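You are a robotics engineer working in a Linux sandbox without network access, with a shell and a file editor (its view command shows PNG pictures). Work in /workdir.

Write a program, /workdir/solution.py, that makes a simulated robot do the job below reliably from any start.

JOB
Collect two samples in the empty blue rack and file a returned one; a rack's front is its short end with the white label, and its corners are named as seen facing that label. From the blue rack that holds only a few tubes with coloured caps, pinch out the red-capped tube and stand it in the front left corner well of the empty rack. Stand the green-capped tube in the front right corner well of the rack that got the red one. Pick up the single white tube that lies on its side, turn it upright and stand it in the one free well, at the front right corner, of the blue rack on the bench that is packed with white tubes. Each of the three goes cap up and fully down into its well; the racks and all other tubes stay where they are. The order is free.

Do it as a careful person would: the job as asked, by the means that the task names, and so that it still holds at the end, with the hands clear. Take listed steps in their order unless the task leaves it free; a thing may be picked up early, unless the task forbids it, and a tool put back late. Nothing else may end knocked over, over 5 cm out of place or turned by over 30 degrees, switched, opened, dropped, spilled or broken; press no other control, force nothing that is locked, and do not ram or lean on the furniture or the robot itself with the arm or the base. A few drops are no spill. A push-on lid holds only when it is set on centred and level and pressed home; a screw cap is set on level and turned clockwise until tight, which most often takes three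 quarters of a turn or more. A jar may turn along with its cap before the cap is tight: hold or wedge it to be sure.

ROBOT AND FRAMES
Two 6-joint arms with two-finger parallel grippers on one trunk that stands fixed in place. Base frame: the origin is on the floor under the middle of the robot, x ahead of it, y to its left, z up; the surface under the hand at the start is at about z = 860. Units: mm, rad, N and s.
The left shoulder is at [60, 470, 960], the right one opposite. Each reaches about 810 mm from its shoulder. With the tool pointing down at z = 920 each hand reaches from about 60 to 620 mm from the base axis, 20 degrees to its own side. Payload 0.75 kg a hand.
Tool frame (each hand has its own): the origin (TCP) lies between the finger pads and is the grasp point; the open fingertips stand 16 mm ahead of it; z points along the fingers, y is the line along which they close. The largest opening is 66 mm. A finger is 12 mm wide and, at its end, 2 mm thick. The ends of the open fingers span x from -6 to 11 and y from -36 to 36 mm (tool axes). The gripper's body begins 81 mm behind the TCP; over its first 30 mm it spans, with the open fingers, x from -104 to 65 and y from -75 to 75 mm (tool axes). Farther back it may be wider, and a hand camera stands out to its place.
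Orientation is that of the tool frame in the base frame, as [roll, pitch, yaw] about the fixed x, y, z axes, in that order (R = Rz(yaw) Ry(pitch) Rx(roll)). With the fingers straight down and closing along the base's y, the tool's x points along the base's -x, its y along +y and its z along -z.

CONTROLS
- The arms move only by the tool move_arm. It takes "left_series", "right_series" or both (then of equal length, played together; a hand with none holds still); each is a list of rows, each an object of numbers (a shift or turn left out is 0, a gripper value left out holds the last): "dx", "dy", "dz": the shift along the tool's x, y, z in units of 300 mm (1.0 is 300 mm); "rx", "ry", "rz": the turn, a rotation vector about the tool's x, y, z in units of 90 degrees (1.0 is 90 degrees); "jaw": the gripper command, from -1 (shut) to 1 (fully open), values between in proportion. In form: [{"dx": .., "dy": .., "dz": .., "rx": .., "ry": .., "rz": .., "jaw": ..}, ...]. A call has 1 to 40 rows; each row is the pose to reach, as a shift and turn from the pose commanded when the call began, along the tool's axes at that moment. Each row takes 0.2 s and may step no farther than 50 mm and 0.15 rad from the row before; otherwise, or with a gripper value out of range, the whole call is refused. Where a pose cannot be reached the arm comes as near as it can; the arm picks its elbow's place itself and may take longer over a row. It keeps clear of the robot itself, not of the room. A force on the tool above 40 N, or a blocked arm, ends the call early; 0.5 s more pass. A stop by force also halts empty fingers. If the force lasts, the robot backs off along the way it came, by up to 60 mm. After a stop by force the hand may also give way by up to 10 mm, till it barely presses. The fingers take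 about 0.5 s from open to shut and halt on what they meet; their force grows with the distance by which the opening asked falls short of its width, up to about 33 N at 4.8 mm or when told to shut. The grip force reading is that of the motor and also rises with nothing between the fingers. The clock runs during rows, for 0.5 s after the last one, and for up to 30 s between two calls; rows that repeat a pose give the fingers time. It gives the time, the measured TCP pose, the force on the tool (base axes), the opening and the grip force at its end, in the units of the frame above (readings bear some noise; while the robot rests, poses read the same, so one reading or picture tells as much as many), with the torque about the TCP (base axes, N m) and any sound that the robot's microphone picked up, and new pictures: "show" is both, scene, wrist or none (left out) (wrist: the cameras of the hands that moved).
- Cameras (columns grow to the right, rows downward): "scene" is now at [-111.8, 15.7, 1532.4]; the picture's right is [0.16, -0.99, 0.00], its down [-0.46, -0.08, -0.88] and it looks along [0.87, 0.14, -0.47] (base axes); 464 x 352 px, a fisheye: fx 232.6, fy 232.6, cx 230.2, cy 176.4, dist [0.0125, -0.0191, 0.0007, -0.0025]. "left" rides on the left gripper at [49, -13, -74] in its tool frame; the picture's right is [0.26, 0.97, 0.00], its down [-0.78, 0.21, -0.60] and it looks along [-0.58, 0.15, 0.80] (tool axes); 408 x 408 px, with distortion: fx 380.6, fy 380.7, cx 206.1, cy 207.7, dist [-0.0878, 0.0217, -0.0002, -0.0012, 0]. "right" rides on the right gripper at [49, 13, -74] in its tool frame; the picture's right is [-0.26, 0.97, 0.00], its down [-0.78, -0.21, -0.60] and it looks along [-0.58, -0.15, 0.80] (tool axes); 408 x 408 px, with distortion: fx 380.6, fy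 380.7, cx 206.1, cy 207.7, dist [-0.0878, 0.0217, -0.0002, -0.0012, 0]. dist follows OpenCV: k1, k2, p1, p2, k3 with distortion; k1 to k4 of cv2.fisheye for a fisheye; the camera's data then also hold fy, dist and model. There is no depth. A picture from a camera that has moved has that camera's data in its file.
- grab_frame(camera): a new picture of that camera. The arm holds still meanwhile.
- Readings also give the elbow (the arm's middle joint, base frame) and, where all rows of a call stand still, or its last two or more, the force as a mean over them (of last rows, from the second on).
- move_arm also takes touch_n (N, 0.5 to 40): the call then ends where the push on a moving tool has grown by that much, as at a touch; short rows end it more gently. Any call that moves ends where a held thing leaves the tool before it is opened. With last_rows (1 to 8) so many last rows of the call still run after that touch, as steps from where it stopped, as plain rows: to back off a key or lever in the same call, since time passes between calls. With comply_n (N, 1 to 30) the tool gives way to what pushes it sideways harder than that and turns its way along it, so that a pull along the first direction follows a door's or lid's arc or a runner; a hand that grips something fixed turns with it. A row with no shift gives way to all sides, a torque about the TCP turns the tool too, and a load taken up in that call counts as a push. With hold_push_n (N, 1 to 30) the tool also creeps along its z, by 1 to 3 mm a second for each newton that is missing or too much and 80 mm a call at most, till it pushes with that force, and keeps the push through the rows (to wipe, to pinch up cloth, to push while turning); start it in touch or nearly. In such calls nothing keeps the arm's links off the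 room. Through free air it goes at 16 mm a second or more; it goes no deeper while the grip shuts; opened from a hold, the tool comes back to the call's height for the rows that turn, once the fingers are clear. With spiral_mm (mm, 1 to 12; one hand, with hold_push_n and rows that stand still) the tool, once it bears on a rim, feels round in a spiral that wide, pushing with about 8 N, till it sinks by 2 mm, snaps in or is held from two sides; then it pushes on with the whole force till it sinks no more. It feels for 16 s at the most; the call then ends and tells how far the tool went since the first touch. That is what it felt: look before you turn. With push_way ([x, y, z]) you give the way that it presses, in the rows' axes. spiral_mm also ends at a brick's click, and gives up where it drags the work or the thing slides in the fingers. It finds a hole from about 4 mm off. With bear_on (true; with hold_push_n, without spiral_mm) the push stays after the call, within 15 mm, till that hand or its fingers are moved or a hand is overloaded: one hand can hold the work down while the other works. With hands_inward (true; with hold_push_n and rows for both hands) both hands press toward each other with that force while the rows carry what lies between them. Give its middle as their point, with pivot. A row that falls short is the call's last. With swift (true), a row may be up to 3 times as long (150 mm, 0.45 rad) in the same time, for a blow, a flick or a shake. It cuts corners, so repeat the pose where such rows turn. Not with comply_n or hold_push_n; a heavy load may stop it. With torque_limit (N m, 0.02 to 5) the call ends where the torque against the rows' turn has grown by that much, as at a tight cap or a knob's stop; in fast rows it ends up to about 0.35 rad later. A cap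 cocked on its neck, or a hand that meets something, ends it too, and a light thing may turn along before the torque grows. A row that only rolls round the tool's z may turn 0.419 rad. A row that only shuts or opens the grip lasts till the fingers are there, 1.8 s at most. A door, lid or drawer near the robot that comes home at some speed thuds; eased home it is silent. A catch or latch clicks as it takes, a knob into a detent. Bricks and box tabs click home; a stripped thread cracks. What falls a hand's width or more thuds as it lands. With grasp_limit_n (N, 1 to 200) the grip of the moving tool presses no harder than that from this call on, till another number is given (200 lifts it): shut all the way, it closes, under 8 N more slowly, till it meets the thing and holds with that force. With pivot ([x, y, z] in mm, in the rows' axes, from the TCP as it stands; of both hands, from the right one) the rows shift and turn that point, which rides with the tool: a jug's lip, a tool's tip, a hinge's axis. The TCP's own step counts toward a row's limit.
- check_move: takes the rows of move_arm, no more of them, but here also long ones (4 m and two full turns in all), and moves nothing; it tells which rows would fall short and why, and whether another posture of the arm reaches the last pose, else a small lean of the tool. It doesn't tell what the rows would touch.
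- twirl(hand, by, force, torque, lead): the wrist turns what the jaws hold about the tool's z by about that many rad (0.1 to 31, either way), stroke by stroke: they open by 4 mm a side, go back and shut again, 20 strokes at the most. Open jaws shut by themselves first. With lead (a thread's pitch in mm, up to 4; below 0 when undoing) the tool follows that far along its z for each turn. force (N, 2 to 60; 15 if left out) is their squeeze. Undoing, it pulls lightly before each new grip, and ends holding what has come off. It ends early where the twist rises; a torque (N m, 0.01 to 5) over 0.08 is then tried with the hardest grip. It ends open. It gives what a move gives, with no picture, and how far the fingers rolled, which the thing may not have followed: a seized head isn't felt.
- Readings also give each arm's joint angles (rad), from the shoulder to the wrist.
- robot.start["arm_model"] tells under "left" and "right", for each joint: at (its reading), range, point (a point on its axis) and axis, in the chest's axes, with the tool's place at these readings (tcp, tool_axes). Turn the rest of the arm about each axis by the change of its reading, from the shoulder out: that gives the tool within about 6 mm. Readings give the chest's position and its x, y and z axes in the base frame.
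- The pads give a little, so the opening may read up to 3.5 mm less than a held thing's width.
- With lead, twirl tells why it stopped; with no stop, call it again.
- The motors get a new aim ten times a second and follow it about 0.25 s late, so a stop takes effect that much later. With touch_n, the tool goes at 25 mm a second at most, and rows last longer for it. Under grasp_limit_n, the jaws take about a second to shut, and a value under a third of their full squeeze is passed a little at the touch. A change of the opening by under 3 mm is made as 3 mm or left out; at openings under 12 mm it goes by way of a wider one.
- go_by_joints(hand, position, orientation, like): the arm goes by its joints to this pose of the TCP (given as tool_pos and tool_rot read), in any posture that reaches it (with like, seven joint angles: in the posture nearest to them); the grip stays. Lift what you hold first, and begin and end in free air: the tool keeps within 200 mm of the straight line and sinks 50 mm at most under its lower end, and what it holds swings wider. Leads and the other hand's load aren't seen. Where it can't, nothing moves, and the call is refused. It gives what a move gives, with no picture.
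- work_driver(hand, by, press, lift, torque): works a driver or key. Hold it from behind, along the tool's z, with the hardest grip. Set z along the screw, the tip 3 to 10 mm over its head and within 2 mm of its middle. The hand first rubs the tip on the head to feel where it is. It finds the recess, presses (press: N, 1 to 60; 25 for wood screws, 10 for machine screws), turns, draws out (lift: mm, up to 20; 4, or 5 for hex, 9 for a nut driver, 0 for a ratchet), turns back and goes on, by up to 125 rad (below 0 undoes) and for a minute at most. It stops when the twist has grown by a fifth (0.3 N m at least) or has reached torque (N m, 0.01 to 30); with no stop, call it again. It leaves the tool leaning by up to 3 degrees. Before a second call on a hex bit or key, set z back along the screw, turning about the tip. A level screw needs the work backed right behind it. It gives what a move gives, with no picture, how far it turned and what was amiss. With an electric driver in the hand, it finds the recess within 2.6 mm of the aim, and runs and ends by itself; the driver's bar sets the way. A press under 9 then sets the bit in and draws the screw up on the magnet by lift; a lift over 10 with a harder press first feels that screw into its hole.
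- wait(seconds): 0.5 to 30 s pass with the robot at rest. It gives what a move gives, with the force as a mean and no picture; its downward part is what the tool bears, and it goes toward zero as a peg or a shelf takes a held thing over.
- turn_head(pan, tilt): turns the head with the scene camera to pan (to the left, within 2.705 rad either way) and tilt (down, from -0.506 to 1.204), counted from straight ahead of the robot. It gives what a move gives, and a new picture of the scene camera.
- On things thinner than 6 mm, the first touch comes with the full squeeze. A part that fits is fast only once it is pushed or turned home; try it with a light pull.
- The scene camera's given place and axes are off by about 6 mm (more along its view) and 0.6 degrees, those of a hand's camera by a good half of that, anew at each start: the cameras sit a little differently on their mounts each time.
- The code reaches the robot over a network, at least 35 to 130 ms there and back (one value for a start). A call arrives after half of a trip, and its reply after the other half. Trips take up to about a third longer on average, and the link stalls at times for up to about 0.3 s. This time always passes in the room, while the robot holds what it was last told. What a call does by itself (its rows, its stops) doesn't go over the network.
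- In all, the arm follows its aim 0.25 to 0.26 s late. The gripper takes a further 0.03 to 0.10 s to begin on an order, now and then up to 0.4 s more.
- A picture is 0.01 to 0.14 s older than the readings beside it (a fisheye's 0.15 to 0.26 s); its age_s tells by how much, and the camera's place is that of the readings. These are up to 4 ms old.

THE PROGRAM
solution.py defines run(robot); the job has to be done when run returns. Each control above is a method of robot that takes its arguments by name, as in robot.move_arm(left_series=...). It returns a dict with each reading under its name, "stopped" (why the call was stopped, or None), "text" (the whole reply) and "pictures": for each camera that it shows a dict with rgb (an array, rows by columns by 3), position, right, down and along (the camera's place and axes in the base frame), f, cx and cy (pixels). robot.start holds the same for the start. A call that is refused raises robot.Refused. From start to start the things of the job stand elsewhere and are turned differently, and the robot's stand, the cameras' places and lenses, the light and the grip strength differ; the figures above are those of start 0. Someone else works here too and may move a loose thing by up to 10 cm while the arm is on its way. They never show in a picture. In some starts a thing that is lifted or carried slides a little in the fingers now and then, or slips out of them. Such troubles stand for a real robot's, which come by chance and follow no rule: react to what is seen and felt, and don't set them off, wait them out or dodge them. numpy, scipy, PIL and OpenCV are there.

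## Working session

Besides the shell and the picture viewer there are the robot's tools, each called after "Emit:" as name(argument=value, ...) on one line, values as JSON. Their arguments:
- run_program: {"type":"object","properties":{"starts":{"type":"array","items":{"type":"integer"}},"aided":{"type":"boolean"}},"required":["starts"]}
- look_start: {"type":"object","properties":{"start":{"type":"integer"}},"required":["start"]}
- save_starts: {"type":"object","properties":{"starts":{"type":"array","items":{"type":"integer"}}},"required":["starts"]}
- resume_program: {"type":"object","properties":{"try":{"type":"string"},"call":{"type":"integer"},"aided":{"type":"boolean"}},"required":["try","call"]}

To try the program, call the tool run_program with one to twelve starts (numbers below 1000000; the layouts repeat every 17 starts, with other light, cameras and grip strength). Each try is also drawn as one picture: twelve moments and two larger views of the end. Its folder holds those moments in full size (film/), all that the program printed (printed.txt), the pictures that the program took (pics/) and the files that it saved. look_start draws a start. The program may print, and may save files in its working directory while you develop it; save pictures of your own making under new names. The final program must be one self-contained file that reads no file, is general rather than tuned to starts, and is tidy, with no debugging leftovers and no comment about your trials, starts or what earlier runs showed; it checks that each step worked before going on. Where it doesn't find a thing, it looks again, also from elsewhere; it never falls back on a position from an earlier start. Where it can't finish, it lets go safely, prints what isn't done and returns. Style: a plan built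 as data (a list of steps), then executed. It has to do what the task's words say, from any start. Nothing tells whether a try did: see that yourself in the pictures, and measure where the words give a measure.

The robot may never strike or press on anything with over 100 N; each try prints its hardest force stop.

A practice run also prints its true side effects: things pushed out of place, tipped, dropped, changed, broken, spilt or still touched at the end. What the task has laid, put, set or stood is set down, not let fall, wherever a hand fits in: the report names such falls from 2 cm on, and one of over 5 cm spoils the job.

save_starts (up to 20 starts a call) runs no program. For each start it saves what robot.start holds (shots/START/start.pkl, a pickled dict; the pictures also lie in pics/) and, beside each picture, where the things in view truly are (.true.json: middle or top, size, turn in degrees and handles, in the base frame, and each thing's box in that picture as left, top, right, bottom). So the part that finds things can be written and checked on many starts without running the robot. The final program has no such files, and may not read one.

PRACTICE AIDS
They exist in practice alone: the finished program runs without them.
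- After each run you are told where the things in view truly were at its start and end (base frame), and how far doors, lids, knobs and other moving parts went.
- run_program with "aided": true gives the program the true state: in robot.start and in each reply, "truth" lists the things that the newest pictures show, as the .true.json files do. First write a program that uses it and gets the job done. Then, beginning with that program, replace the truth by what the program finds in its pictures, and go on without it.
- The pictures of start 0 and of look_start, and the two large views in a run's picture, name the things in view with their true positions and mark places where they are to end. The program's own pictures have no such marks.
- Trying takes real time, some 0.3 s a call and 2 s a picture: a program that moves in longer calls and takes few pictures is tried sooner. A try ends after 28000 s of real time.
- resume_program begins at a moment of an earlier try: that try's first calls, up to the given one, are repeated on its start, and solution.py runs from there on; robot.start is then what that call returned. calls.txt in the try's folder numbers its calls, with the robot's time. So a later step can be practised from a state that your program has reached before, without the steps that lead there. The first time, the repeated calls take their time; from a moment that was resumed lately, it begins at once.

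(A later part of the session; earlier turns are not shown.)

```bash
cd /workdir; cat src/a_geom.py src/b_vision.py
```

```text
"""Moves the red and the green sample tube into the empty rack and files the lying white tube in the packed rack.

The racks' regular wells tell each hand camera exactly where it is. A tube in the fingers is measured by both
hand cameras together and is then lowered in short, corrected steps. Lengths are in mm, angles in rad.
"""
from contextlib import suppress
from dataclasses import dataclass, field, replace
from itertools import islice, product

import cv2
import numpy as np
from scipy.ndimage import map_coordinates
from scipy.optimize import least_squares, minimize
from scipy.spatial import cKDTree
from scipy.spatial.transform import Rotation

BENCH_Z = 860.0
RACK_HEIGHT = 25.0
RACK_Z = BENCH_Z + RACK_HEIGHT
PITCH = 9.0
COLUMNS, ROWS = 8, 12
RACK_HALF = np.array([43.0, 64.0])
LABEL = np.array([0.0, 63.0, -16.0])
WELL_DEPTH = 23.0
TUBE_LENGTH = 42.0
TUBE_RADIUS = 3.8
TUBE_PROFILE = np.array([(0, 2.8), (3.5, 3.55), (21.5, 3.55), (24, 4.05), (41, 4.15), (42, 3.6)])
LOWER_PART, UPPER_PART, WHOLE = (0, 28), (22, TUBE_LENGTH), (0, TUBE_LENGTH)
LIQUID = np.linspace(4, 14, 5)
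CAP_Z = TUBE_LENGTH - WELL_DEPTH
FRONT_LEFT, FRONT_RIGHT, SPARE_WELL = (0, 0), (COLUMNS - 1, 0), (3, 7)

FULL_OPENING = 66.0
PINCH_OPENING = 20.0
GRIP_WIDTHS = (3.0, 10.5)
FINGERTIP = np.array([4.0, 0.0, 16.0])
FINGER_OUTLINE = np.array([[-12.97, 3.25, -17.0], [-1.06, -0.13, 15.45], [8.98, 0.17, 16.74], [15.01, 16.86, -17.0]])
UP = np.array([0.0, 0.0, 1.0])
TRAVEL_Z = RACK_Z + CAP_Z + 20
INSTRUMENTS_X, INSTRUMENTS_Y = 480.0, (-370.0, 310.0)


class Trouble(Exception):
    """A step did not work out. A rack that is named with it needs a new look."""

    def __init__(self, message, rack=None):
        super().__init__(message)
        self.rack = rack


class Slipped(Trouble):
    """A tube has left the fingers at this place."""

    def __init__(self, place):
        super().__init__("it slipped out of the fingers")
        self.place = place


class Lost(Trouble):
    """A search of the whole bench has not found a thing."""


# ---------------------------------------------------------------- geometry

def turn(vector):
    return Rotation.from_rotvec(vector).as_matrix()


def turn_vector(matrix):
    return Rotation.from_matrix(matrix).as_rotvec()


def pose(rotation=None, position=(0, 0, 0)):
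    result = np.eye(4)
    if rotation is not None:
        result[:3, :3] = rotation
    result[:3, 3] = position
    return result


def inverse(frame):
    return pose(frame[:3, :3].T, -frame[:3, :3].T @ frame[:3, 3])


def carry(frame, points):
    return np.asarray(points, float) @ frame[:3, :3].T + frame[:3, 3]


def shifted(frame, shift):
    return pose(frame[:3, :3], frame[:3, 3] + shift)


def nudged(frame, step, about):
    """The frame after a shift (step[:3]) and a turn (step[3:]) about a point."""
    rotation = turn(step[3:])
    return pose(rotation, about - rotation @ about + step[:3]) @ frame


def difference(frame, other, about):
    """The step that nudges other into frame."""
    change = frame @ inverse(other)
    return np.r_[carry(change, about) - about, turn_vector(change[:3, :3])]


def level(x, y, z, yaw):
    return pose(turn(UP * yaw), (x, y, z))


def heading(vector):
    return float(np.arctan2(vector[1], vector[0]))


def wrapped(angle):
    return (angle + np.pi) % (2 * np.pi) - np.pi


def unit(vector):
    return vector / np.linalg.norm(vector, axis=-1, keepdims=True)


def toward(azimuth):
    return np.array([np.cos(azimuth), np.sin(azimuth), 0.0])


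def apart(point, other):
    """The level distance between two points."""
    return float(np.hypot(*(point[:2] - other[:2])))


def leaning(azimuth, lean):
    """Tool axes with the fingers down, leaning toward the azimuth, which is also where the camera looks."""
    return turn(UP * azimuth) @ turn([0, -lean, 0]) @ np.diag([-1.0, 1.0, -1.0])


def placed(rotation, tool_point, position):
    """The tool pose that puts a point of the tool at a position."""
    return pose(rotation, position - rotation @ tool_point)


def well_centre(well, height=0.0):
    """In a rack's frame: x to the right, y from front to back, z up from the middle of its top."""
    return np.array([(well[0] - (COLUMNS - 1) / 2) * PITCH, (well[1] - (ROWS - 1) / 2) * PITCH, height])


# ---------------------------------------------------------------- pictures

def camera_pose(data):
    axes = np.array([data["right"], data["down"], data["along"]], float).T
    return pose(Rotation.from_matrix(axes).as_matrix(), data["position"])


class Picture:
    """A hand camera's picture, with the arm's readings at that moment."""

    def __init__(self, data, joints, opening):
        self.rgb = np.asarray(data["rgb"], np.float32)
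        self.grey = cv2.cvtColor(self.rgb, cv2.COLOR_RGB2GRAY)
        self.matrix = np.array([[data["f"], 0, data["cx"]], [0, data.get("fy", data["f"]), data["cy"]], [0, 0, 1]])
        self.dist = np.array(data.get("dist", np.zeros(5)), float)
        self.joints, self.opening = joints, opening

    def project(self, camera, points):
        local = carry(inverse(camera), points)
        depth = np.maximum(local[..., 2], 1e-3)
        x, y = np.clip(local[..., 0] / depth, -2, 2), np.clip(local[..., 1] / depth, -2, 2)
        k1, k2, p1, p2, k3 = self.dist
        r2 = np.minimum(x * x + y * y, 1.5)
        gain = 1 + r2 * (k1 + r2 * (k2 + r2 * k3))
        bent = np.stack([x * gain + 2 * p1 * x * y + p2 * (r2 + 2 * x * x),
                         y * gain + p1 * (r2 + 2 * y * y) + 2 * p2 * x * y], -1)
        return bent * np.diag(self.matrix)[:2] + self.matrix[:2, 2]

    def inside(self, pixels, margin=1):
        return ((pixels > margin) & (pixels < np.array(self.grey.shape[::-1]) - 1 - margin)).all(-1)

    def rays(self, camera, pixels):
        flat = cv2.undistortPoints(np.asarray(pixels, float).reshape(-1, 1, 2), self.matrix, self.dist)[:, 0]
        return unit(np.c_[flat, np.ones(len(flat))] @ camera[:3, :3].T)

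    def on_plane(self, camera, pixels, height):
        rays = self.rays(camera, pixels)
        return camera[:3, 3] + rays * ((height - camera[2, 3]) / np.minimum(rays[:, 2:], -0.05))

    def plan(self, camera, box, grain, height, image=None):
        """The picture as seen from straight above on a level plane, and where that is inside the picture."""
        x, y = np.meshgrid(np.arange(box[0], box[1] + 1e-6, grain), np.arange(box[2], box[3] + 1e-6, grain))
        pixels = self.project(camera, np.stack([x, y, np.full_like(x, height)], -1)).astype(np.float32)
        image = self.grey if image is None else image
        return cv2.remap(image, pixels[..., 0], pixels[..., 1], cv2.INTER_LINEAR), self.inside(pixels)


def sample(image, pixels):
    """Grey or colour values at the pixels; NaN outside the picture."""
    if image.ndim == 3:
        return np.stack([sample(image[..., k], pixels) for k in range(image.shape[2])], -1)
    return map_coordinates(image, [pixels[..., 1], pixels[..., 0]], order=1, cval=np.nan)


def blurred(image, sigma):
    return cv2.GaussianBlur(image, (0, 0), sigma)


def softened(residuals, scale):
    """Residuals whose squares grow only slowly beyond the scale, so that outliers count little."""
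    return np.sign(residuals) * scale * np.sqrt(np.log1p((residuals / scale) ** 2))


# ---------------------------------------------------------------- the camera's seat on the gripper

def finger_edges(picture, mount):
    """Pixels along the outlines of both fingertips, with the outward normals there."""
    points, ways, sides = [], [], []
    for side in (-1, 1):
        corners = (FINGER_OUTLINE + [0, picture.opening / 2, 0]) * [1, side, 1]
        for start, end, count in zip(corners, corners[1:], (14, 7, 14)):
            points.append(start + np.linspace(0.1, 0.9, count)[:, None] * (end - start))
            ways.append(np.tile(end - start, (count, 1)))
            sides += [side] * count
    points, ways = np.vstack(points), np.vstack(ways)
    pixels = picture.project(mount, points)
    along = unit(picture.project(mount, points + 0.01 * ways) - pixels)
    return pixels, np.array(sides)[:, None] * np.c_[along[:, 1], -along[:, 0]]


def fit_mount(pictures, given):
    """The camera's true pose in the tool frame, from the dark fingers' outlines at several openings."""
    greys = [blurred(picture.rgb.mean(2), 0.8) for picture in pictures]
    logs = [np.log(blurred(grey, 1.2) + 8) for grey in greys]

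    def mount(step):
        return nudged(given, step, given[:3, 3])

    def contrast(shift):
        total = 0.0
        for picture, image in zip(pictures, logs):
            pixels, normals = finger_edges(picture, shifted(given, given[:3, :3] @ shift))
            step = sample(image, pixels + 3 * normals) - sample(image, pixels - 3 * normals)
            total += np.nansum(np.clip(step, -0.3, 0.3))
        return total

    span = np.arange(-9, 9.1, 1.5)
    shift = np.array(max(product(span, span, (-7, -3.5, 0, 3.5, 7)), key=contrast))
    shift = minimize(lambda s: -contrast(s), shift, method="Nelder-Mead",
                     options=dict(xatol=0.1, fatol=0.1, initial_simplex=shift + np.vstack([np.zeros(3), np.eye(3)]))).x
    step = np.r_[given[:3, :3] @ shift, 0, 0, 0]
    for reach in (4.0, 2.5, 2.0):
        offsets = np.arange(-reach, reach + 0.01, 0.2)
        found = []
        for picture, grey in zip(pictures, greys):
            pixels, normals = finger_edges(picture, mount(step))
            across = pixels[:, None] + offsets[:, None] * normals[:, None]
            slope = np.nan_to_num(sample(grey, across + normals[:, None]) - sample(grey, across - normals[:, None]))
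            best = slope.argmax(1)
            found.append((pixels + offsets[best, None] * normals,
                          (slope.max(1) > 3) & (best > 0) & (best < len(offsets) - 1)))

        def residuals(step):
            errors = []
            for picture, (edge, seen) in zip(pictures, found):
                pixels, normals = finger_edges(picture, mount(step))
                errors.append(((pixels - edge) * normals).sum(1) * seen / 0.6)
            return np.r_[softened(np.concatenate(errors), 1.0), step[:3] / 3, step[3:] / 0.004]

        step = least_squares(residuals, step, x_scale=[1] * 3 + [0.01] * 3, method="lm").x
    return mount(step), float(np.mean([seen.mean() for _, seen in found]))


# ---------------------------------------------------------------- racks in pictures

@dataclass
class Sighting:
    """A rack in a picture: the camera's pose in the rack's frame."""
    picture: Picture
    camera: np.ndarray
    marks: int
    margin: float = 0.0


ANYWHERE = np.array([30, 30, 30, 0.05, 0.05, 0.2])


def correlate(image, template):
    border = len(template) // 2
    padded = cv2.copyMakeBorder(image, border, border, border, border, cv2.BORDER_REPLICATE)
    return cv2.matchTemplate(padded, template.astype(np.float32), cv2.TM_CCOEFF_NORMED)


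def mark_scores(picture, camera, box, grain, packed):
    """How much each point of a plan view looks like a cap's socket (packed rack) or a crossing of well walls."""
    plan, valid = picture.plan(camera, box, grain, CAP_Z if packed else 0.0)
    plan = blurred(plan, 0.3 / grain)
    half = int(round(3.6 / grain))
    x, y = np.meshgrid(*[np.arange(-half, half + 1) * grain] * 2)
    if packed:
        radius = np.hypot(x, y)
        scores = correlate(plan, np.clip((radius - 1.3) / 0.9, 0, 1) * np.clip((5 - radius) / 2, 0.3, 1))
    else:
        wall, kernel = np.exp(-x * x / 0.7), np.ones((1, int(2.8 / grain) | 1), np.uint8)
        along = correlate(cv2.morphologyEx(plan, cv2.MORPH_TOPHAT, kernel), wall)
        across = correlate(cv2.morphologyEx(plan, cv2.MORPH_TOPHAT, kernel.T), wall.T)
        scores = np.sqrt(np.maximum(along, 0) * np.maximum(across, 0))
    whole = cv2.erode(valid.astype(np.uint8), np.ones((2 * half - 1,) * 2, np.uint8), borderValue=0) > 0
    return scores * whole


def find_marks(picture, camera, box, grain, packed):
    scores = mark_scores(picture, camera, box, grain, packed)
    peaks = cv2.dilate(scores, np.ones((int(5 / grain) | 1,) * 2, np.uint8))
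    r, c = np.nonzero((scores > (0.5 if packed else 0.42)) & (scores >= peaks))
    top = scores[r, c]

    def vertex(before, after):
        return 0.5 * (after - before) / (2 * top - before - after + 1e-9)

    x = box[0] + (c + vertex(scores[r, c - 1], scores[r, c + 1])) * grain
    y = box[2] + (r + vertex(scores[r - 1, c], scores[r + 1, c])) * grain
    return np.c_[x, y], top


def grow_lattices(points, scores, least, seeds=25):
    """Groups of points that lie on a nearly square lattice of the wells' pitch, as (points, lattice indices)."""
    if len(points) < least:
        return []
    tree, used, lattices = cKDTree(points), np.zeros(len(points), bool), []
    sites = np.array(list(product(range(-12, 13), repeat=2)), float)
    for seed in np.argsort(-scores):
        arms = points - points[seed]
        lengths = np.linalg.norm(arms, axis=1)
        near = np.nonzero(np.abs(lengths / PITCH - 1.02) < 0.22)[0]
        pairs = [(scores[a] + scores[b], a, b) for a in near for b in near
                 if arms[a, 0] * arms[b, 1] - arms[a, 1] * arms[b, 0] > 0.97 * lengths[a] * lengths[b]]
        if used[seed] or not pairs:
            continue
        members, indices = np.array([seed, *max(pairs)[1:]]), np.array([[0, 0], [1, 0], [0, 1.0]])
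        for reach in (1.6, 2.3, 3.2, 4.5, 6.5, 9, 14):
            trial = sites[np.linalg.norm(sites, axis=1) <= reach]
            wide = len(members) >= 14 and np.ptp(indices, axis=0).min() >= 3
            warp = cv2.findHomography(indices, points[members])[0] if wide else None
            if warp is None:
                affine = np.linalg.lstsq(np.c_[indices, np.ones(len(indices))], points[members], rcond=None)[0]
                expected = np.c_[trial, np.ones(len(trial))] @ affine
            else:
                expected = cv2.perspectiveTransform(trial[None], warp)[0]
            gaps, nearest = tree.query(expected)
            if (gaps < 1.2).sum() < 3:
                break
            members, indices = nearest[gaps < 1.2], trial[gaps < 1.2]
        linked = (np.abs(indices[:, None] - indices).max(-1) == 1).sum(1) >= 2
        used[members] = True
        if linked.sum() >= least and np.ptp(indices[linked], axis=0).min() >= 1:
            lattices.append((points[members[linked]], indices[linked]))
        seeds -= 1
        if not seeds:
            break
    return sorted(lattices, key=lambda lattice: -len(lattice[0]))


def lattice_yaw(points, indices):
    affine = np.linalg.lstsq(np.c_[indices, np.ones(len(indices))], points, rcond=None)[0]
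    return heading(affine[0] + [affine[1, 1], -affine[1, 0]])


def resect(picture, camera, seen, true, height, spread):
    """The camera pose at which the marks seen at these plan positions come to lie at their true ones."""
    pixels = picture.project(camera, np.c_[seen, np.full(len(seen), height)])
    points = np.c_[true, np.full(len(true), height)]
< truncated lines 367-459 >
...ple(picture.rgb, picture.project(camera, np.c_[around, np.full(len(around), height)])), 0)
    return colour[0] / (colour[2] + 1)


def lattices_of_kind(picture, camera, box, grain, packed, least):
    lattices = grow_lattices(*find_marks(picture, camera, box, grain, packed), least)
    return [lattice for lattice in lattices
            if (whiteness(picture, camera, lattice[0], CAP_Z if packed else 0.0) > 0.52) == packed]


def search_racks(picture, camera):
    """All racks that a picture shows, as (packed, Sighting), not yet told front from back."""
    size = np.array(picture.grey.shape[::-1]) - 1.0
    middle = picture.on_plane(camera, [size / 2], RACK_Z)[0]
    reach = float(np.clip(0.8 * np.linalg.norm(middle - camera[:3, 3]), 100, 270))
    candidates = []
    for packed, yaw in [(True, 0.0)] + [(False, k * np.pi / 12) for k in range(6)]:
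        frame = level(*middle, yaw)
        for points, indices in lattices_of_kind(picture, inverse(frame) @ camera, (-reach, reach) * 2, 0.6, packed, 14):
            own = level(*points.mean(0), 0, lattice_yaw(points, indices))
            local = carry(inverse(own), np.c_[points, np.zeros(len(points))])[:, :2]
            candidates.append((packed, frame @ own, (local, indices)))
    found, taken = [], []
    for packed, frame, lattice in sorted(candidates, key=lambda candidate: -len(candidate[2][0])):
        if all(np.linalg.norm(frame[:2, 3] - other) > 60 for other in taken):
            taken.append(frame[:2, 3])
            sighting = settle_rack(picture, inverse(frame) @ camera, lattice, packed)
            if sighting and sighting.marks >= 14:
                found.append((packed, sighting))
    return found


def colour_name(rgb):
    red, green, blue = rgb
    if 1.5 * green - 0.5 * blue < 0.48 * red and red > max(blue, 20):
        return "red"
    if red < 0.6 * green and green > max(blue, 25):
        return "green"
    if red > max(1.2 * min(green, blue), 50):
        return "other"
    return "white" if red > max(0.7 * blue, 130) else None


def cap_colour(sighting, well):
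    angles = np.arange(12) * np.pi / 6
    ring = well_centre(well, CAP_Z) + 2.9 * np.c_[np.cos(angles), np.sin(angles), 0 * angles]
    return colour_name(np.median(sample(sighting.picture.rgb, sighting.picture.project(sighting.camera, ring)), 0))


def read_caps(sightings):
    """The cap colour of each filled well. A coloured cap must show in half of the views, a white one in all."""
    caps = {}
    for well in product(range(COLUMNS), range(ROWS)):
        names = [cap_colour(sighting, well) for sighting in sightings]
        for name in ("white", "other", "green", "red"):
            if names.count(name) >= len(names) / (1 if name == "white" else 2):
                caps[well] = name
    return caps


def cap_excess(sighting, well):
    """How much too high the cap stands if the tube in this well has one; None if no cap is seen there."""
    centre = well_centre(well, CAP_Z)
    marks, _ = find_marks(sighting.picture, sighting.camera, np.repeat(centre[:2], 2) + [-12, 12, -12, 12], 0.3, True)
    ray = centre - sighting.camera[:3, 3]
    away = unit(ray[:2])
    along, across = ((marks - centre[:2]) @ np.array([away, [away[1], -away[0]]]).T).T
    along = along[(np.abs(across) < 1.8) & (along > -1.8) & (along < 4.5)]
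    return float(along.min() * -ray[2] / np.hypot(*ray[:2])) if len(along) else None


def label_vote(sighting):
    """Positive if the picture shows the label at the front or a bare back end, negative if it is the other way round."""
    end = np.sign(sighting.camera[1, 3])
    if unit(sighting.camera[:3, 3] - LABEL * [1, end, 1])[1] * end < 0.25:
        return 0.0
    label = LABEL * [1, end, 1] + np.outer(np.linspace(-28, 28, 29), [1, 0, 0])
    strip, wall = sample(sighting.picture.rgb, sighting.picture.project(sighting.camera, [label, label + [0, -2 * end, 12]]))
    if not (np.minimum(strip[:, 2], wall[:, 2]) > 30).mean() > 0.8:
        return 0.0
    paler = np.nanmedian(strip[:, 0] / (strip[:, 2] + 5)) - np.nanmedian(wall[:, 0] / (wall[:, 2] + 5))
    return float(-end * np.clip((paler - 0.16) / 0.12, -1, 1))


def free_well_vote(sighting):
    """Like label_vote, going by the packed rack's free well at its front right corner."""
    front, back = (cap_excess(sighting, well) is None for well in (FRONT_RIGHT, (0, ROWS - 1)))
    return 0.5 * (front - back)


# ---------------------------------------------------------------- tubes in pictures

@dataclass
class View:
    """A picture of a tube: the heights between which it shows, and how far off the camera's place may be (mm)."""
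    picture: Picture
    camera: np.ndarray
    span: tuple
    slack: float = 0.3

    def project(self, points):
        return self.picture.project(self.camera, points)

    def scale(self, point):
        """Pixels to the millimetre."""
        return self.picture.matrix[0, 0] / carry(inverse(self.camera), point)[2]

    def ends(self, tube):
        """The pixels of the two ends of the part that shows, first the one that is a true end of the tube."""
        return self.project(on_axis(tube, np.array(self.span[::-1] if self.span[0] else self.span, float)))


def on_axis(tube, heights):
    return carry(tube, np.multiply.outer(heights, UP))


def middle_of(tube):
    return on_axis(tube, TUBE_LENGTH / 2)


def on_skin(tube, camera, heights):
    """Points on the side of the tube that faces the camera."""
    eye = carry(inverse(tube), camera[:3, 3])
    return carry(tube, np.multiply.outer(heights, UP) + 3.4 * unit(eye * [1, 1, 0]))


def tube_outline(view, tube):
    """The outline of a tube in pieces of five pixels, and the outward normals there."""
    eye, (low, high) = carry(inverse(tube), view.camera[:3, 3]), view.span

    def surface(heights, angles):
        radii = np.interp(heights, *TUBE_PROFILE.T)
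        return view.project(carry(tube, np.c_[radii * np.cos(angles), radii * np.sin(angles), heights]))

    foot, cap = view.project(on_axis(tube, np.array(view.span)))
    up = unit(cap - foot)
    right = np.array([up[1], -up[0]])
    heights = np.linspace(low + 3, high - 2, 5 * int((high - low) / 9))
    flank = np.arccos(min(1, TUBE_RADIUS / np.hypot(*eye[:2])))
    pixels = [surface(heights, heading(eye) + side * flank) for side in (-1, 1)]
    normals = [np.tile(right * np.sign((side - foot).mean(0) @ right), (len(side), 1)) for side in pixels]
    if low == 0:
        pixels.append(surface(np.zeros(5), heading(eye) + np.linspace(-0.8, 0.8, 5)))
        across = unit(np.gradient(pixels[-1], axis=0)) @ [[0, -1], [1, 0]]
        normals.append(-across * np.sign(across[2] @ up))
    if high == TUBE_LENGTH:
        fan = np.linspace(-1.1, 1.1, 10) if low else np.linspace(-0.8, 0.8, 5)
        rim = surface(np.repeat(TUBE_PROFILE[-2:, 0], 48), np.tile(np.arange(48) * np.pi / 24, 2))
        normals.append(np.outer(np.cos(fan), up) + np.outer(np.sin(fan), right))
        pixels.append(rim[(normals[-1] @ rim.T).argmax(1)])
    return np.vstack(pixels).reshape(-1, 5, 2), np.vstack(normals).reshape(-1, 5, 2)


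def tones(picture, sigma):
    """Brightness, warmth (red against blue) and tint (red or green against blue), all on a log scale."""
    red, green, blue = np.moveaxis(np.log(blurred(picture.rgb, sigma) + 15), -1, 0)
    return np.dstack([0.45 * (red + green) + 0.1 * blue, red - blue, np.maximum(red, green) - blue])


def tube_scores(view, image, tube, shifts):
    """How well a tube stands out in a picture's tones after each of these shifts along its own axes."""
    middle = on_axis(tube, np.mean(view.span))
    offsets = view.project(middle + shifts @ tube[:3, :3].T) - view.project(middle)

    def probe(points):
        maps = (points.reshape(-1, 2) + offsets[:, None]).astype(np.float32)
        seen = cv2.remap(image, maps, None, cv2.INTER_LINEAR, borderMode=cv2.BORDER_REPLICATE)
        return seen.reshape(len(shifts), *points.shape[:-1], 3)

    pixels, normals = tube_outline(view, tube)
    seen = probe(pixels[..., None, :] + normals[..., None, :] * view.scale(middle) * np.array([[-2.3], [-0.9], [0.9], [2.3]]))
    brighter, _, tinted = np.moveaxis((seen[..., :2, :] - seen[..., 2:, :]).mean((2, 3)), -1, 0)
    scores = np.log1p(np.maximum(np.maximum(brighter, -0.6 * brighter) + 1.5 * tinted, 0) / 0.15).mean(1)
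    if view.span[0] == 0:
        scores += 2.5 * probe(view.project(on_skin(tube, view.camera, LIQUID)))[..., 1].min(1)
    return scores


def seek_tube(views, guess, pivot, spread):
    """The pose near the guess at which the tube stands out best in all views."""
    grids = [stride * np.arange(-int(2.2 * each / stride), int(2.2 * each / stride) + 1)
             for each, stride in zip(spread, (0.8, 0.8, 1.0, 0.06, 0.06, 1.0))]
    shifts, options = np.array(list(product(*grids[:3]))), []
    images = [tones(view.picture, max(0.6, 0.35 * view.scale(on_axis(guess, pivot)))) for view in views]
    for swing in product(*grids[3:]):
        tube = guess @ nudged(np.eye(4), np.r_[0, 0, 0, swing], UP * pivot)
        scores = sum(tube_scores(view, image, tube, shifts) for view, image in zip(views, images))
        scores -= 0.04 * (((shifts / spread[:3]) ** 2).sum(1) + ((swing / spread[3:]) ** 2).sum())
        options.append((scores.max(), tube @ pose(None, shifts[scores.argmax()])))
    return max(options, key=lambda option: option[0])[1]


def trace_tube(view, tube):
    """Fits a tube's outline, whose width may give a little, to the nearest edges in a picture.
    Gives the share of it that fits and the pixels of its ends."""
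    pixels, normals = (each.reshape(-1, 2) for each in tube_outline(view, tube))
    middle, scale = pixels.mean(0), view.scale(on_axis(tube, np.mean(view.span)))
    image, step = np.log(blurred(view.picture.rgb, 0.6) + 40), np.zeros(4)

    def moved(points, step):
        return (points - middle) @ turn(UP * step[2])[:2, :2] + middle + scale * step[:2]

    def errors(step):
        return ((edges - moved(pixels, step)) * ways).sum(1) - step[3]

    def residuals(step):
        return np.r_[softened(errors(step) * found / 0.4, 1.2), step / [1.5, 1.5, 0.03, 0.5]]

    for window in (max(2.0, 1.3 * scale), max(2.0, 1.0 * scale), max(1.5, 0.5 * scale)):
        offsets = np.linspace(-window, window, 25)
        ways = moved(pixels + normals, step) - moved(pixels, step)
        across = (moved(pixels, step) + step[3] * ways)[:, None] + offsets[:, None] * ways[:, None]
        change = sample(image, across + 0.7 * ways[:, None]) - sample(image, across - 0.7 * ways[:, None])
        slope = np.nan_to_num(np.linalg.norm(change, axis=2))
        best = (slope * np.exp(-0.3 * (offsets / window) ** 2)).argmax(1)
        found = (slope.max(1) > 0.05) & (best > 0) & (best < len(offsets) - 1)
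        edges = across[np.arange(len(best)), best]
        step = least_squares(residuals, step, x_scale=[1, 1, 0.05, 1], method="lm").x
    return float(np.mean(found & (np.abs(errors(step)) < max(0.7, 0.25 * scale)))), moved(view.ends(tube), step)


def measure_tube(views, guess, pivot, spread):
    """The pose of a tube that is within a spread of the guess: shifts along its own axes, and turns about them at the
    height of the pivot. Also gives for each view the share of the outline that fits, 0 where the view disagrees."""
    spread = np.array(spread, float)
    start = seek_tube(views, guess, pivot, spread)
    traces = [trace_tube(view, start) for view in views]

    def posed(step):
        return guess @ nudged(np.eye(4), step, UP * pivot)

    def misfits(step):
        tube, errors = posed(step), []
        for view, (quality, ends) in zip(views, traces):
            along = unit(ends[1] - ends[0])
            (across, lengthwise), (far, _) = (view.ends(tube) - ends) @ [[along[1], along[0]], [-along[0], along[1]]]
            error = np.array([across, lengthwise, far - across]) / view.scale(on_axis(tube, np.mean(view.span)))
            errors.append(error / [view.slack, view.slack + 0.4, 0.5] * (quality > 0.5))
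        return np.array(errors)

    step = least_squares(lambda step: np.r_[softened(misfits(step).ravel(), 2.0), step / spread],
                         difference(inverse(guess) @ start, np.eye(4), UP * pivot), x_scale=spread, method="lm").x
    return posed(step), np.array([quality for quality, _ in traces]) * (np.abs(misfits(step)).max(1) < 4)


def measure_lying(view, guess, spread):
    tube, (quality,) = measure_tube([view], guess, TUBE_LENGTH / 2, (0.1, spread, spread, 0.06, 0.01, 0.01))
    return tube, quality


def lying_frame(middle, direction):
    """A level tube with its cap toward this direction."""
    return level(*middle, direction) @ pose(turn([0, np.pi / 2, 0]), (-TUBE_LENGTH / 2, 0, 0))


def search_bars(picture, camera, height):
    """Pale bars of a tube's size on a level plane, as tube poses, the clearest first."""
    middle = picture.on_plane(camera, [np.array(picture.grey.shape[::-1]) / 2], height)[0]
    reach = int(np.clip(0.7 * np.linalg.norm(middle - camera[:3, 3]), 80, 230))
    image, bars = tones(picture, 0.8) @ np.float32([1, 0.8, 0]), []
    for direction in np.arange(18) * np.pi / 18:
        frame = level(*middle, direction)
        plan, valid = picture.plan(inverse(frame) @ camera, (-reach, reach) * 2, 1.0, 0.0, image)
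        thirds, tips = cv2.blur(plan, (11, 3)), cv2.blur(plan, (3, 5))
        ridge = thirds - np.maximum(np.roll(thirds, 8, 0), np.roll(thirds, -8, 0))
        ends = cv2.blur(plan, (35, 3)) - np.maximum(np.roll(tips, 27, 1), np.roll(tips, -27, 1))
        parts = np.array([np.roll(ridge, 13, 1), ridge, np.roll(ridge, -13, 1), ends])
        scores = (0.7 * parts.min(0) + 0.3 * parts.mean(0)) * cv2.erode(valid.astype(np.uint8), np.ones((17, 55)), borderValue=0)
        for row, column in np.argwhere((scores > 0.25) & (scores >= cv2.dilate(scores, np.ones((21, 21))))):
            bars.append((scores[row, column], carry(frame, [column - reach, row - reach, 0]), direction))
    bars.sort(key=lambda bar: -bar[0])
    return [lying_frame(place, direction) for k, (_, place, direction) in enumerate(bars)
            if all(np.linalg.norm(place - other) > 20 for _, other, _ in bars[:k])]


def flipped(tube):
    return tube @ pose(turn([np.pi, 0, 0]), UP * TUBE_LENGTH)


def bar_merits(view, bar):
    """How much a bar looks like a tube with liquid at its foot, taken as it is and the other way round."""
    image, merits = tones(view.picture, 0.6), []
    for guess in (bar, flipped(bar)):
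        tube, quality = measure_lying(view, guess, 1.8)
        lower, upper = (sample(image, view.project(on_skin(tube, view.camera, np.linspace(low, low + 11, 12))))
                        for low in (4, 22))
        liquid = -0.12 < lower[:, 1].mean() < 0.6 and lower[:, 0].std() < 0.08 and quality > 0.6
        merits.append(liquid * (1 + quality + np.nan_to_num(np.clip(2 * (lower - upper)[:, 1].mean(), -0.5, 0.5))))
    return np.array(merits)
```

```bash
cd /workdir; sed -n 218,320p src/b_vision.py; cat src/c_arm.py
```

```text
def resect(picture, camera, seen, true, height, spread):
    """The camera pose at which the marks seen at these plan positions come to lie at their true ones."""
    pixels = picture.project(camera, np.c_[seen, np.full(len(seen), height)])
    points = np.c_[true, np.full(len(true), height)]
    middle = points.mean(0)

    def residuals(step):
        errors = (picture.project(nudged(camera, step, middle), points) - pixels).ravel() / 0.3
        return np.r_[softened(errors, 1.5), step / spread]

    start = np.r_[(true - seen).mean(0), 0, 0, 0, 0]
    return nudged(camera, least_squares(residuals, start, x_scale=[1] * 3 + [0.01] * 3, method="lm").x, middle)


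def extent_scores(picture, camera, packed, reach):
    """How well the rack's extent fits the picture if it is moved by whole wells, up to reach each way."""
    grain, per_cell = 0.5, 18
    columns, rows = COLUMNS + 2 * reach, ROWS + 2 * reach
    box = (-columns * PITCH / 2, columns * PITCH / 2 - grain, -rows * PITCH / 2, rows * PITCH / 2 - grain)
    height = CAP_Z if packed else 0.0
    light, valid = picture.plan(camera, box, grain, height, picture.rgb.max(2))
    light = light * valid

    def evidence(strength, brightness):
        typical = max(np.median(np.sort(strength.ravel())[-12:]), 0.05)
        lit = brightness > 0.4 * np.median(brightness[strength > 0.6 * typical].tolist() or [255])
        return (np.clip(strength / (0.6 * typical), 0, 1) - 0.55) * lit

    def window_sums(values, shape):
        return cv2.matchTemplate(values.astype(np.float32), np.ones(shape, np.float32), cv2.TM_CCORR)

    if packed:
        scores = cv2.dilate(mark_scores(picture, camera, box, grain, True), np.ones((3, 3), np.uint8))
        centres = np.s_[per_cell // 2::per_cell, per_cell // 2::per_cell]
        return 2 * window_sums(evidence(scores[centres] - 0.3, cv2.blur(light, (13, 13))[centres]), (ROWS, COLUMNS))
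    plan = picture.plan(camera, box, grain, height)[0]
    total = 0
    for flip, shape in ((False, (ROWS, COLUMNS - 1)), (True, (COLUMNS, ROWS - 1))):
        grey, bright, whole = (cv2.blur(image.T.copy() if flip else image, (1, 11))[per_cell // 2::per_cell]
                               for image in (plan, light, valid.astype(np.float32)))
        lines = np.arange(per_cell, grey.shape[1], per_cell)
        crest = np.maximum.reduce([grey[:, lines + k] for k in (-1, 0, 1)])
        ridge = (crest - np.maximum(grey[:, lines - 4], grey[:, lines + 4])) / (crest + 20)
        seen = np.minimum(whole[:, lines - 4], whole[:, lines + 4]) > 0.99
        sums = window_sums(evidence(ridge * seen, bright[:, lines] * seen), shape)
        total = total + (sums.T if flip else sums)
    return total


def track_rack(picture, camera, packed, spread=(3, 3, 0.6, 0.004, 0.004, 0.008)):
    """Finds a rack within a few millimetres of its place; camera is the expected pose in the rack's frame."""
    height, phase = (CAP_Z, PITCH / 2) if packed else (0.0, 0.0)
    half = np.array([COLUMNS, ROWS]) * PITCH / 2
    for tolerance in (1.2, 0.7):
        seen, _ = find_marks(picture, camera, (-half[0] - 2, half[0] + 2, -half[1] - 2, half[1] + 2), 0.3, packed)
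        true = np.round((seen - phase) / PITCH) * PITCH + phase
        within = (np.abs(true) < half - 1).all(1)
        seen, true = seen[within], true[within]
        agree = np.linalg.norm((seen - true)[:, None] - (seen - true), axis=2) < tolerance
        good = agree[agree.sum(1).argmax()] if len(seen) else agree.any(0)
        if good.sum() < max(3, 0.4 * len(seen)):
            return None
        camera = resect(picture, camera, seen[good], true[good], height, np.array(spread))
    return Sighting(picture, camera, int(good.sum()))


def whole_wells_off(sighting, packed):
    """Whether the rack's extent fits clearly better somewhere else on its lattice."""
    scores = extent_scores(sighting.picture, sighting.camera, packed, 3)
    return scores.max() > scores[3, 3] + 2.5


def settle_rack(picture, camera, lattice, packed):
    """Refines a lattice into a Sighting of the whole rack. The camera's pose is in a frame along the lattice."""
    points, indices = lattice
    height, phase = (CAP_Z, PITCH / 2) if packed else (0.0, 0.0)
    quarter = np.round(lattice_yaw(points, indices) / (np.pi / 2)) * np.pi / 2
    true = np.round(indices @ turn(UP * quarter)[:2, :2].T) * PITCH + phase
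    true += PITCH * np.round((points - true).mean(0) / PITCH)
    camera = resect(picture, camera, points, true, height, ANYWHERE)
    reach, options = 7, []
    steps = np.arange(-reach, reach + 1) * PITCH
    for yaw in (0, np.pi / 2):
        turned = level(0, 0, 0, yaw) @ camera
        scores = extent_scores(picture, turned, packed, reach)
        for flat in np.argsort(-scores.ravel())[:2]:
            row, column = np.unravel_index(flat, scores.shape)
            options.append((scores[row, column], shifted(turned, [-steps[column], -steps[row], 0])))
    options.sort(key=lambda option: -option[0])
    sighting = track_rack(picture, options[0][1], packed, ANYWHERE)
    return sighting and replace(sighting, margin=float(options[0][0] - options[1][0]))


def whiteness(picture, camera, points, height):
    """Red over blue around these plan positions: high on white tubes, low on a blue rack."""
    around = np.concatenate([points + offset for offset in ((2.6, 0), (-2.6, 0), (0, 2.6), (0, -2.6))])
    colour = np.nanmean(sample(picture.rgb, picture.project(camera, np.c_[around, np.full(len(around), height)])), 0)
    return colour[0] / (colour[2] + 1)


def lattices_of_kind(picture, camera, box, grain, packed, least):
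    lattices = grow_lattices(*find_marks(picture, camera, box, grain, packed), least)
# ---------------------------------------------------------------- the arms

HAND_BALLS = np.array([(x, y, z, 25.0) for x in (-79, -40, 0, 40) for y in (-50, -17, 17, 50) for z in (-106, -135)]
                      + [(49, 0, -85, 28), (0, 0, -170, 55), (0, -35, -60, 25), (0, 35, -60, 25)])
FINGER_BALLS = np.array([(0, -25, -15, 30), (0, 25, -15, 30), (10, 0, 20, 25)])
WAIST_SLACK = 0.0026


def gap(balls, others):
    distances = np.linalg.norm(balls[:, None, :3] - others[:, :3], axis=2)
    return float((distances - balls[:, 3:] - others[:, 3]).min())


def shortfall(value, wanted, scale):
    return max(0.0, (wanted - value) / scale) ** 2


def intrusion(tool):
    """How far the hand reaches into the far corners of the bench, where the instruments stand."""
    (x, y, _), radii = carry(tool, HAND_BALLS[:, :3]).T, HAND_BALLS[:, 3]
    return (np.minimum(x - INSTRUMENTS_X, np.maximum(INSTRUMENTS_Y[0] - y, y - INSTRUMENTS_Y[1])) + radii).max()


def pinched(held):
    """A tube's pose in the tool frame once the fingers have drawn it into their middle plane."""
    axis, height = unit(held[:3, 2] * [1, 0, 1]), (FINGERTIP - held[:3, 3]) @ held[:3, 2]
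    return pose(np.c_[np.cross([0, 1, 0], axis), [0, 1, 0], axis], on_axis(held, height) * [1, 0, 1] - height * axis)


class Chain:
    """An arm's kinematics. Its joints are waist, shoulder, elbow (0 when straight), forearm roll, wrist and hand roll."""

    def __init__(self, start, side):
        model = start["arm_model"][side]
        shoulder, elbow, wrist = (np.array(model["point"][k], float) for k in (1, 3, 5))
        self.shoulder = shoulder @ np.array(start["chest axes"], float) + start["chest position"]
        self.upper, self.fore, self.hand = np.linalg.norm([elbow - shoulder, wrist - elbow, model["tcp"] - wrist], axis=1)

    def links(self, joints):
        """The frames after each joint and that of the tool."""
        frame, frames = pose(None, self.shoulder), []
        for angle, about_z, length in zip(joints, (1, 0, 0, 1, 0, 1), (0, 0, self.upper, self.fore, 0, 0)):
            c, s = np.cos(angle), np.sin(angle)
            rotation = [[c, -s, 0], [s, c, 0], [0, 0, 1]] if about_z else [[c, 0, s], [0, 1, 0], [-s, 0, c]]
            frame = frame @ pose(rotation, (0, 0, length))
            frames.append(frame)
        return frames + [frame @ pose(None, (0, 0, self.hand))]

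    def tool(self, joints):
        return self.links(joints)[-1]

    def joints(self, tool):
        """Out of reach, the elbow comes out as 0."""
        span = tool[:3, 3] - self.hand * tool[:3, 2] - self.shoulder
        elbow = np.arccos(np.clip((span @ span - self.upper ** 2 - self.fore ** 2) / (2 * self.upper * self.fore), -1, 1))
        shoulder = (np.arctan2(np.hypot(*span[:2]), span[2])
                    - np.arctan2(self.fore * np.sin(elbow), self.upper + self.fore * np.cos(elbow)))
        wrist = (turn(UP * heading(span)) @ turn([0, shoulder + elbow, 0])).T @ tool[:3, :3]
        return np.array([heading(span), shoulder, elbow, np.arctan2(wrist[1, 2], wrist[0, 2]),
                         np.arccos(np.clip(wrist[2, 2], -1, 1)), np.arctan2(wrist[2, 1], -wrist[2, 0])])


class Arm:
    """One arm. Poses given to it and taken from it are true poses, as far as its reading errors are known.
    held is the pose of the tube in its fingers, in the tool frame."""

    LEAST_LAG = np.array([[-3, -9, -8, -4, -5, -6], [3, 22, 9, 5, 6, 6]]) / 1000

    def __init__(self, robot, side):
        self.robot, self.side, self.chain = robot, side, Chain(robot.start, side)
        self.errors = np.zeros(12)
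        self.lag = self.LEAST_LAG.copy()
        self.read(robot.start)
        self.command = self.reading
        self.held = self.other = None
        self.mount = self.given_mount = inverse(self.reading) @ camera_pose(robot.start["pictures"][side])

    def read(self, reply):
        axes = Rotation.from_euler("xyz", reply[f"{self.side}_tool_rot"]).as_matrix()
        self.reading = pose(axes, reply[f"{self.side}_tool_pos"])
        self.joints = self.chain.joints(self.reading)
        self.opening = reply[f"{self.side}_width"]

    def tool(self, joints=None, errors=None):
        joints = self.joints if joints is None else joints
        errors = self.errors if errors is None else errors
        return nudged(self.chain.tool(joints + errors[:6]), errors[6:], self.chain.shoulder)

    def joints_for(self, tool):
        return self.chain.joints(inverse(nudged(np.eye(4), self.errors[6:], self.chain.shoulder)) @ tool) - self.errors[:6]

    def strain(self, tool):
        """How awkward a pose is for the arm: about 1 when it is near a limit, far more beyond."""
        _, shoulder, elbow, forearm, wrist, roll = self.joints_for(tool)
        excess = np.array([(1.05 - elbow) / 0.3, (elbow - 2.3) / 0.3, (shoulder - 1.1) / 0.2, (0.7 - wrist) / 0.3,
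                           (wrist - 1.85) / 0.2, (abs(forearm) - 1.0) / 0.8, (abs(roll) - 2.3) / 0.5])
        return float((np.maximum(excess, 0) ** 3).sum() + 0.1 * forearm ** 2 + 0.02 * roll ** 2
                     + shortfall(-intrusion(tool), 0, 6))

    def bearing(self, point):
        return heading(point - self.chain.shoulder)

    def bulk(self, tool, fingers=True):
        """Balls (centre, radius) that cover the hand and the forearm."""
        links = self.chain.links(self.joints_for(tool))
        forearm = np.linspace(links[2][:3, 3], links[3][:3, 3], 5)
        hand = np.vstack([HAND_BALLS, FINGER_BALLS]) if fingers else HAND_BALLS
        return np.r_[np.c_[carry(tool, hand[:, :3]), hand[:, 3]], np.c_[forearm, np.full(5, 45.0)]]

    def leeway(self, tool):
        """The least gap to the other arm on the way to a pose."""
        obstacle = self.other.bulk(self.other.tool())
        way = np.linspace(self.joints, self.joints_for(tool), 9)[1:]
        return min(gap(self.bulk(self.tool(joints)), obstacle) for joints in way)

    def lowest(self):
        """The height of the fingertips or of the held tube, whichever is lower."""
        points = [FINGERTIP] if self.held is None else [FINGERTIP, *on_axis(self.held, [0, TUBE_LENGTH])]
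        return carry(self.tool(), points)[:, 2].min()

    def holds_cap(self):
        """Whether the tube is held by its upper end, so that it can be stood in a well."""
        return np.linalg.norm(self.held[:3, 3] - FINGERTIP) > 0.6 * TUBE_LENGTH

    def camera(self, picture):
        return self.tool(picture.joints) @ self.mount

    def move(self, commands, opening=None, **options):
        """Commands these poses in one call. Takes both arms' readings from the reply and checks that no tube was lost."""
        rows = []
        for command in commands:
            step = inverse(self.command) @ command
            values = np.r_[step[:3, 3] / 300, turn_vector(step[:3, :3]) / (np.pi / 2)].tolist()
            rows.append(dict(zip(("dx", "dy", "dz", "rx", "ry", "rz"), values)))
            if opening is not None:
                rows[-1]["jaw"] = float(2 * opening / FULL_OPENING - 1)
        try:
            reply = self.robot.move_arm(**{f"{self.side}_series": rows}, **options)
        except self.robot.Refused as refusal:
            raise Trouble(f"a move was refused: {refusal}") from refusal
        self.read(reply)
        self.other.read(reply)
        self.command = self.reading if reply["stopped"] else commands[-1]
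        for arm in (self, self.other):
            if arm.held is not None and arm.opening < GRIP_WIDTHS[0]:
                arm.held = None
                raise Slipped(carry(arm.tool(), FINGERTIP))
        return reply

    def picture(self):
        reply = self.move([self.command], show="wrist")
        return Picture(reply["pictures"][self.side], self.joints, self.opening)

    def play(self, commands, opening=None):
        """Commands these poses one after the other and tells whether the arm got through them."""
        return not any(self.move(commands[first:first + 40], opening)["stopped"] for first in range(0, len(commands), 40))

    def set_opening(self, opening):
        self.play([self.command] * 3, opening)

    def grip(self, tube):
        """Shuts the fingers on a tube at this pose. Tells whether they hold it."""
        self.set_opening(0)
        if GRIP_WIDTHS[0] < self.opening < GRIP_WIDTHS[1]:
            self.held = pinched(inverse(self.tool()) @ tube)
        else:
            self.set_opening(PINCH_OPENING)
        return self.held is not None

    def release(self):
        self.held = None
        self.set_opening(PINCH_OPENING)

    def sweep(self, tool, opening=None, pace=1.0):
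        """Goes to a pose with all joints turning evenly and the height changing evenly, allowing for friction."""
        start, goal = self.chain.joints(self.command), self.joints_for(tool)
        goal = goal - np.where(goal > self.joints, *self.LEAST_LAG)
        end = self.chain.tool(goal)
        parts = np.linspace(0, 1, 9)[:, None]
        path = [self.chain.tool(joints) for joints in start + parts * (goal - start)]
        steps = np.array([difference(b, a, a[:3, 3]) for a, b in zip(path, path[1:])])
        count = 8 / pace * max(np.linalg.norm(steps[:, :3], axis=1).max() / 30, np.linalg.norm(steps[:, 3:], axis=1).max() / 0.11)
        commands = []
        for part in np.linspace(0, 1, int(count) + 3)[1:]:
            eased = part + 0.25 * np.sin(np.pi * part) * part
            command = self.chain.tool(start + eased * (goal - start))
            command[2, 3] = self.command[2, 3] + eased * (end[2, 3] - self.command[2, 3])
            commands.append(command)
        self.lag = self.LEAST_LAG.copy()
        return self.play(commands, opening)

    def shift(self, shift, stride=10.0):
        """Shifts the command without turning it, and learns how far each joint lags."""
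        before = self.joints
        parts = np.linspace(0, 1, int(np.linalg.norm(shift) / stride) + 2)[1:]
        arrived = self.play([shifted(self.command, part * shift) for part in parts])
        lag, moved = self.joints - self.chain.joints(self.command), self.joints - before
        self.lag = np.array([np.where(moved > 0.002, lag, np.minimum(self.lag[0], lag)),
                             np.where(moved < -0.002, lag, np.maximum(self.lag[1], lag))])
        return arrived

    def poise(self, tool):
        """Comes to a pose from straight above, so that the joints already lag as they do in a descent."""
        self.sweep(shifted(tool, UP * 28))
        self.sweep(tool)

    def sink(self, point, goal, steer):
        """One step of a descent of a point of the tool; gives how far above the goal it ends.
        Shoulder and elbow must not turn back, so it steers only slightly toward or away from the shoulder.
        The waist is pushed through its friction when it has to turn, and is otherwise aimed at the goal."""
        here, reach = carry(self.tool(), point), apart(goal, self.chain.shoulder)
        axes = turn(UP * self.joints[0])
        out, side, up = (goal - here) @ axes
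        lead = (self.chain.joints(self.command)[0] - self.joints[0]) * reach
        if steer and abs(side) > 0.35:
            side = 0.65 * side + np.sign(side) * max(0.0, WAIST_SLACK * reach - np.sign(side) * lead)
        else:
            side = side - lead
        self.shift(axes @ [np.clip(0.5 * out, -0.2 * abs(up), 0.2 * abs(up)), side, up], stride=4.0)
        return carry(self.tool(), point)[2] - goal[2]

    def descend(self, point, goal, heights):
        """Lowers a point of the tool through these heights over the goal. Tells whether nothing held it up."""
        return all(any(self.sink(point, goal + UP * height, height >= 2) < 1.8 for _ in range(2 + (height > 20)))
                   for height in heights)

    def creep(self, point, goal, weights=(1, 1, 0.3)):
        """A short step that brings a point of the tool to the goal; gives the error that is left.
        Each joint sticks until its command is far enough ahead."""
        def miss(shift):
            aim = self.chain.joints(shifted(self.command, shift))
            return goal - carry(self.tool(np.clip(self.joints, aim + self.lag[0], aim + self.lag[1])), point)

        plain = goal - carry(self.tool(), point)
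        shift, tried = plain, []
        for _ in range(30):
            error = miss(shift)
            tried.append((np.linalg.norm(np.r_[error * weights, 0.04 * (shift - plain)]), *shift))
            shift = shift + 0.6 * error * weights
        self.shift(np.array(min(tried)[1:]), stride=4.0)
        return carry(self.tool(), point) - goal
```

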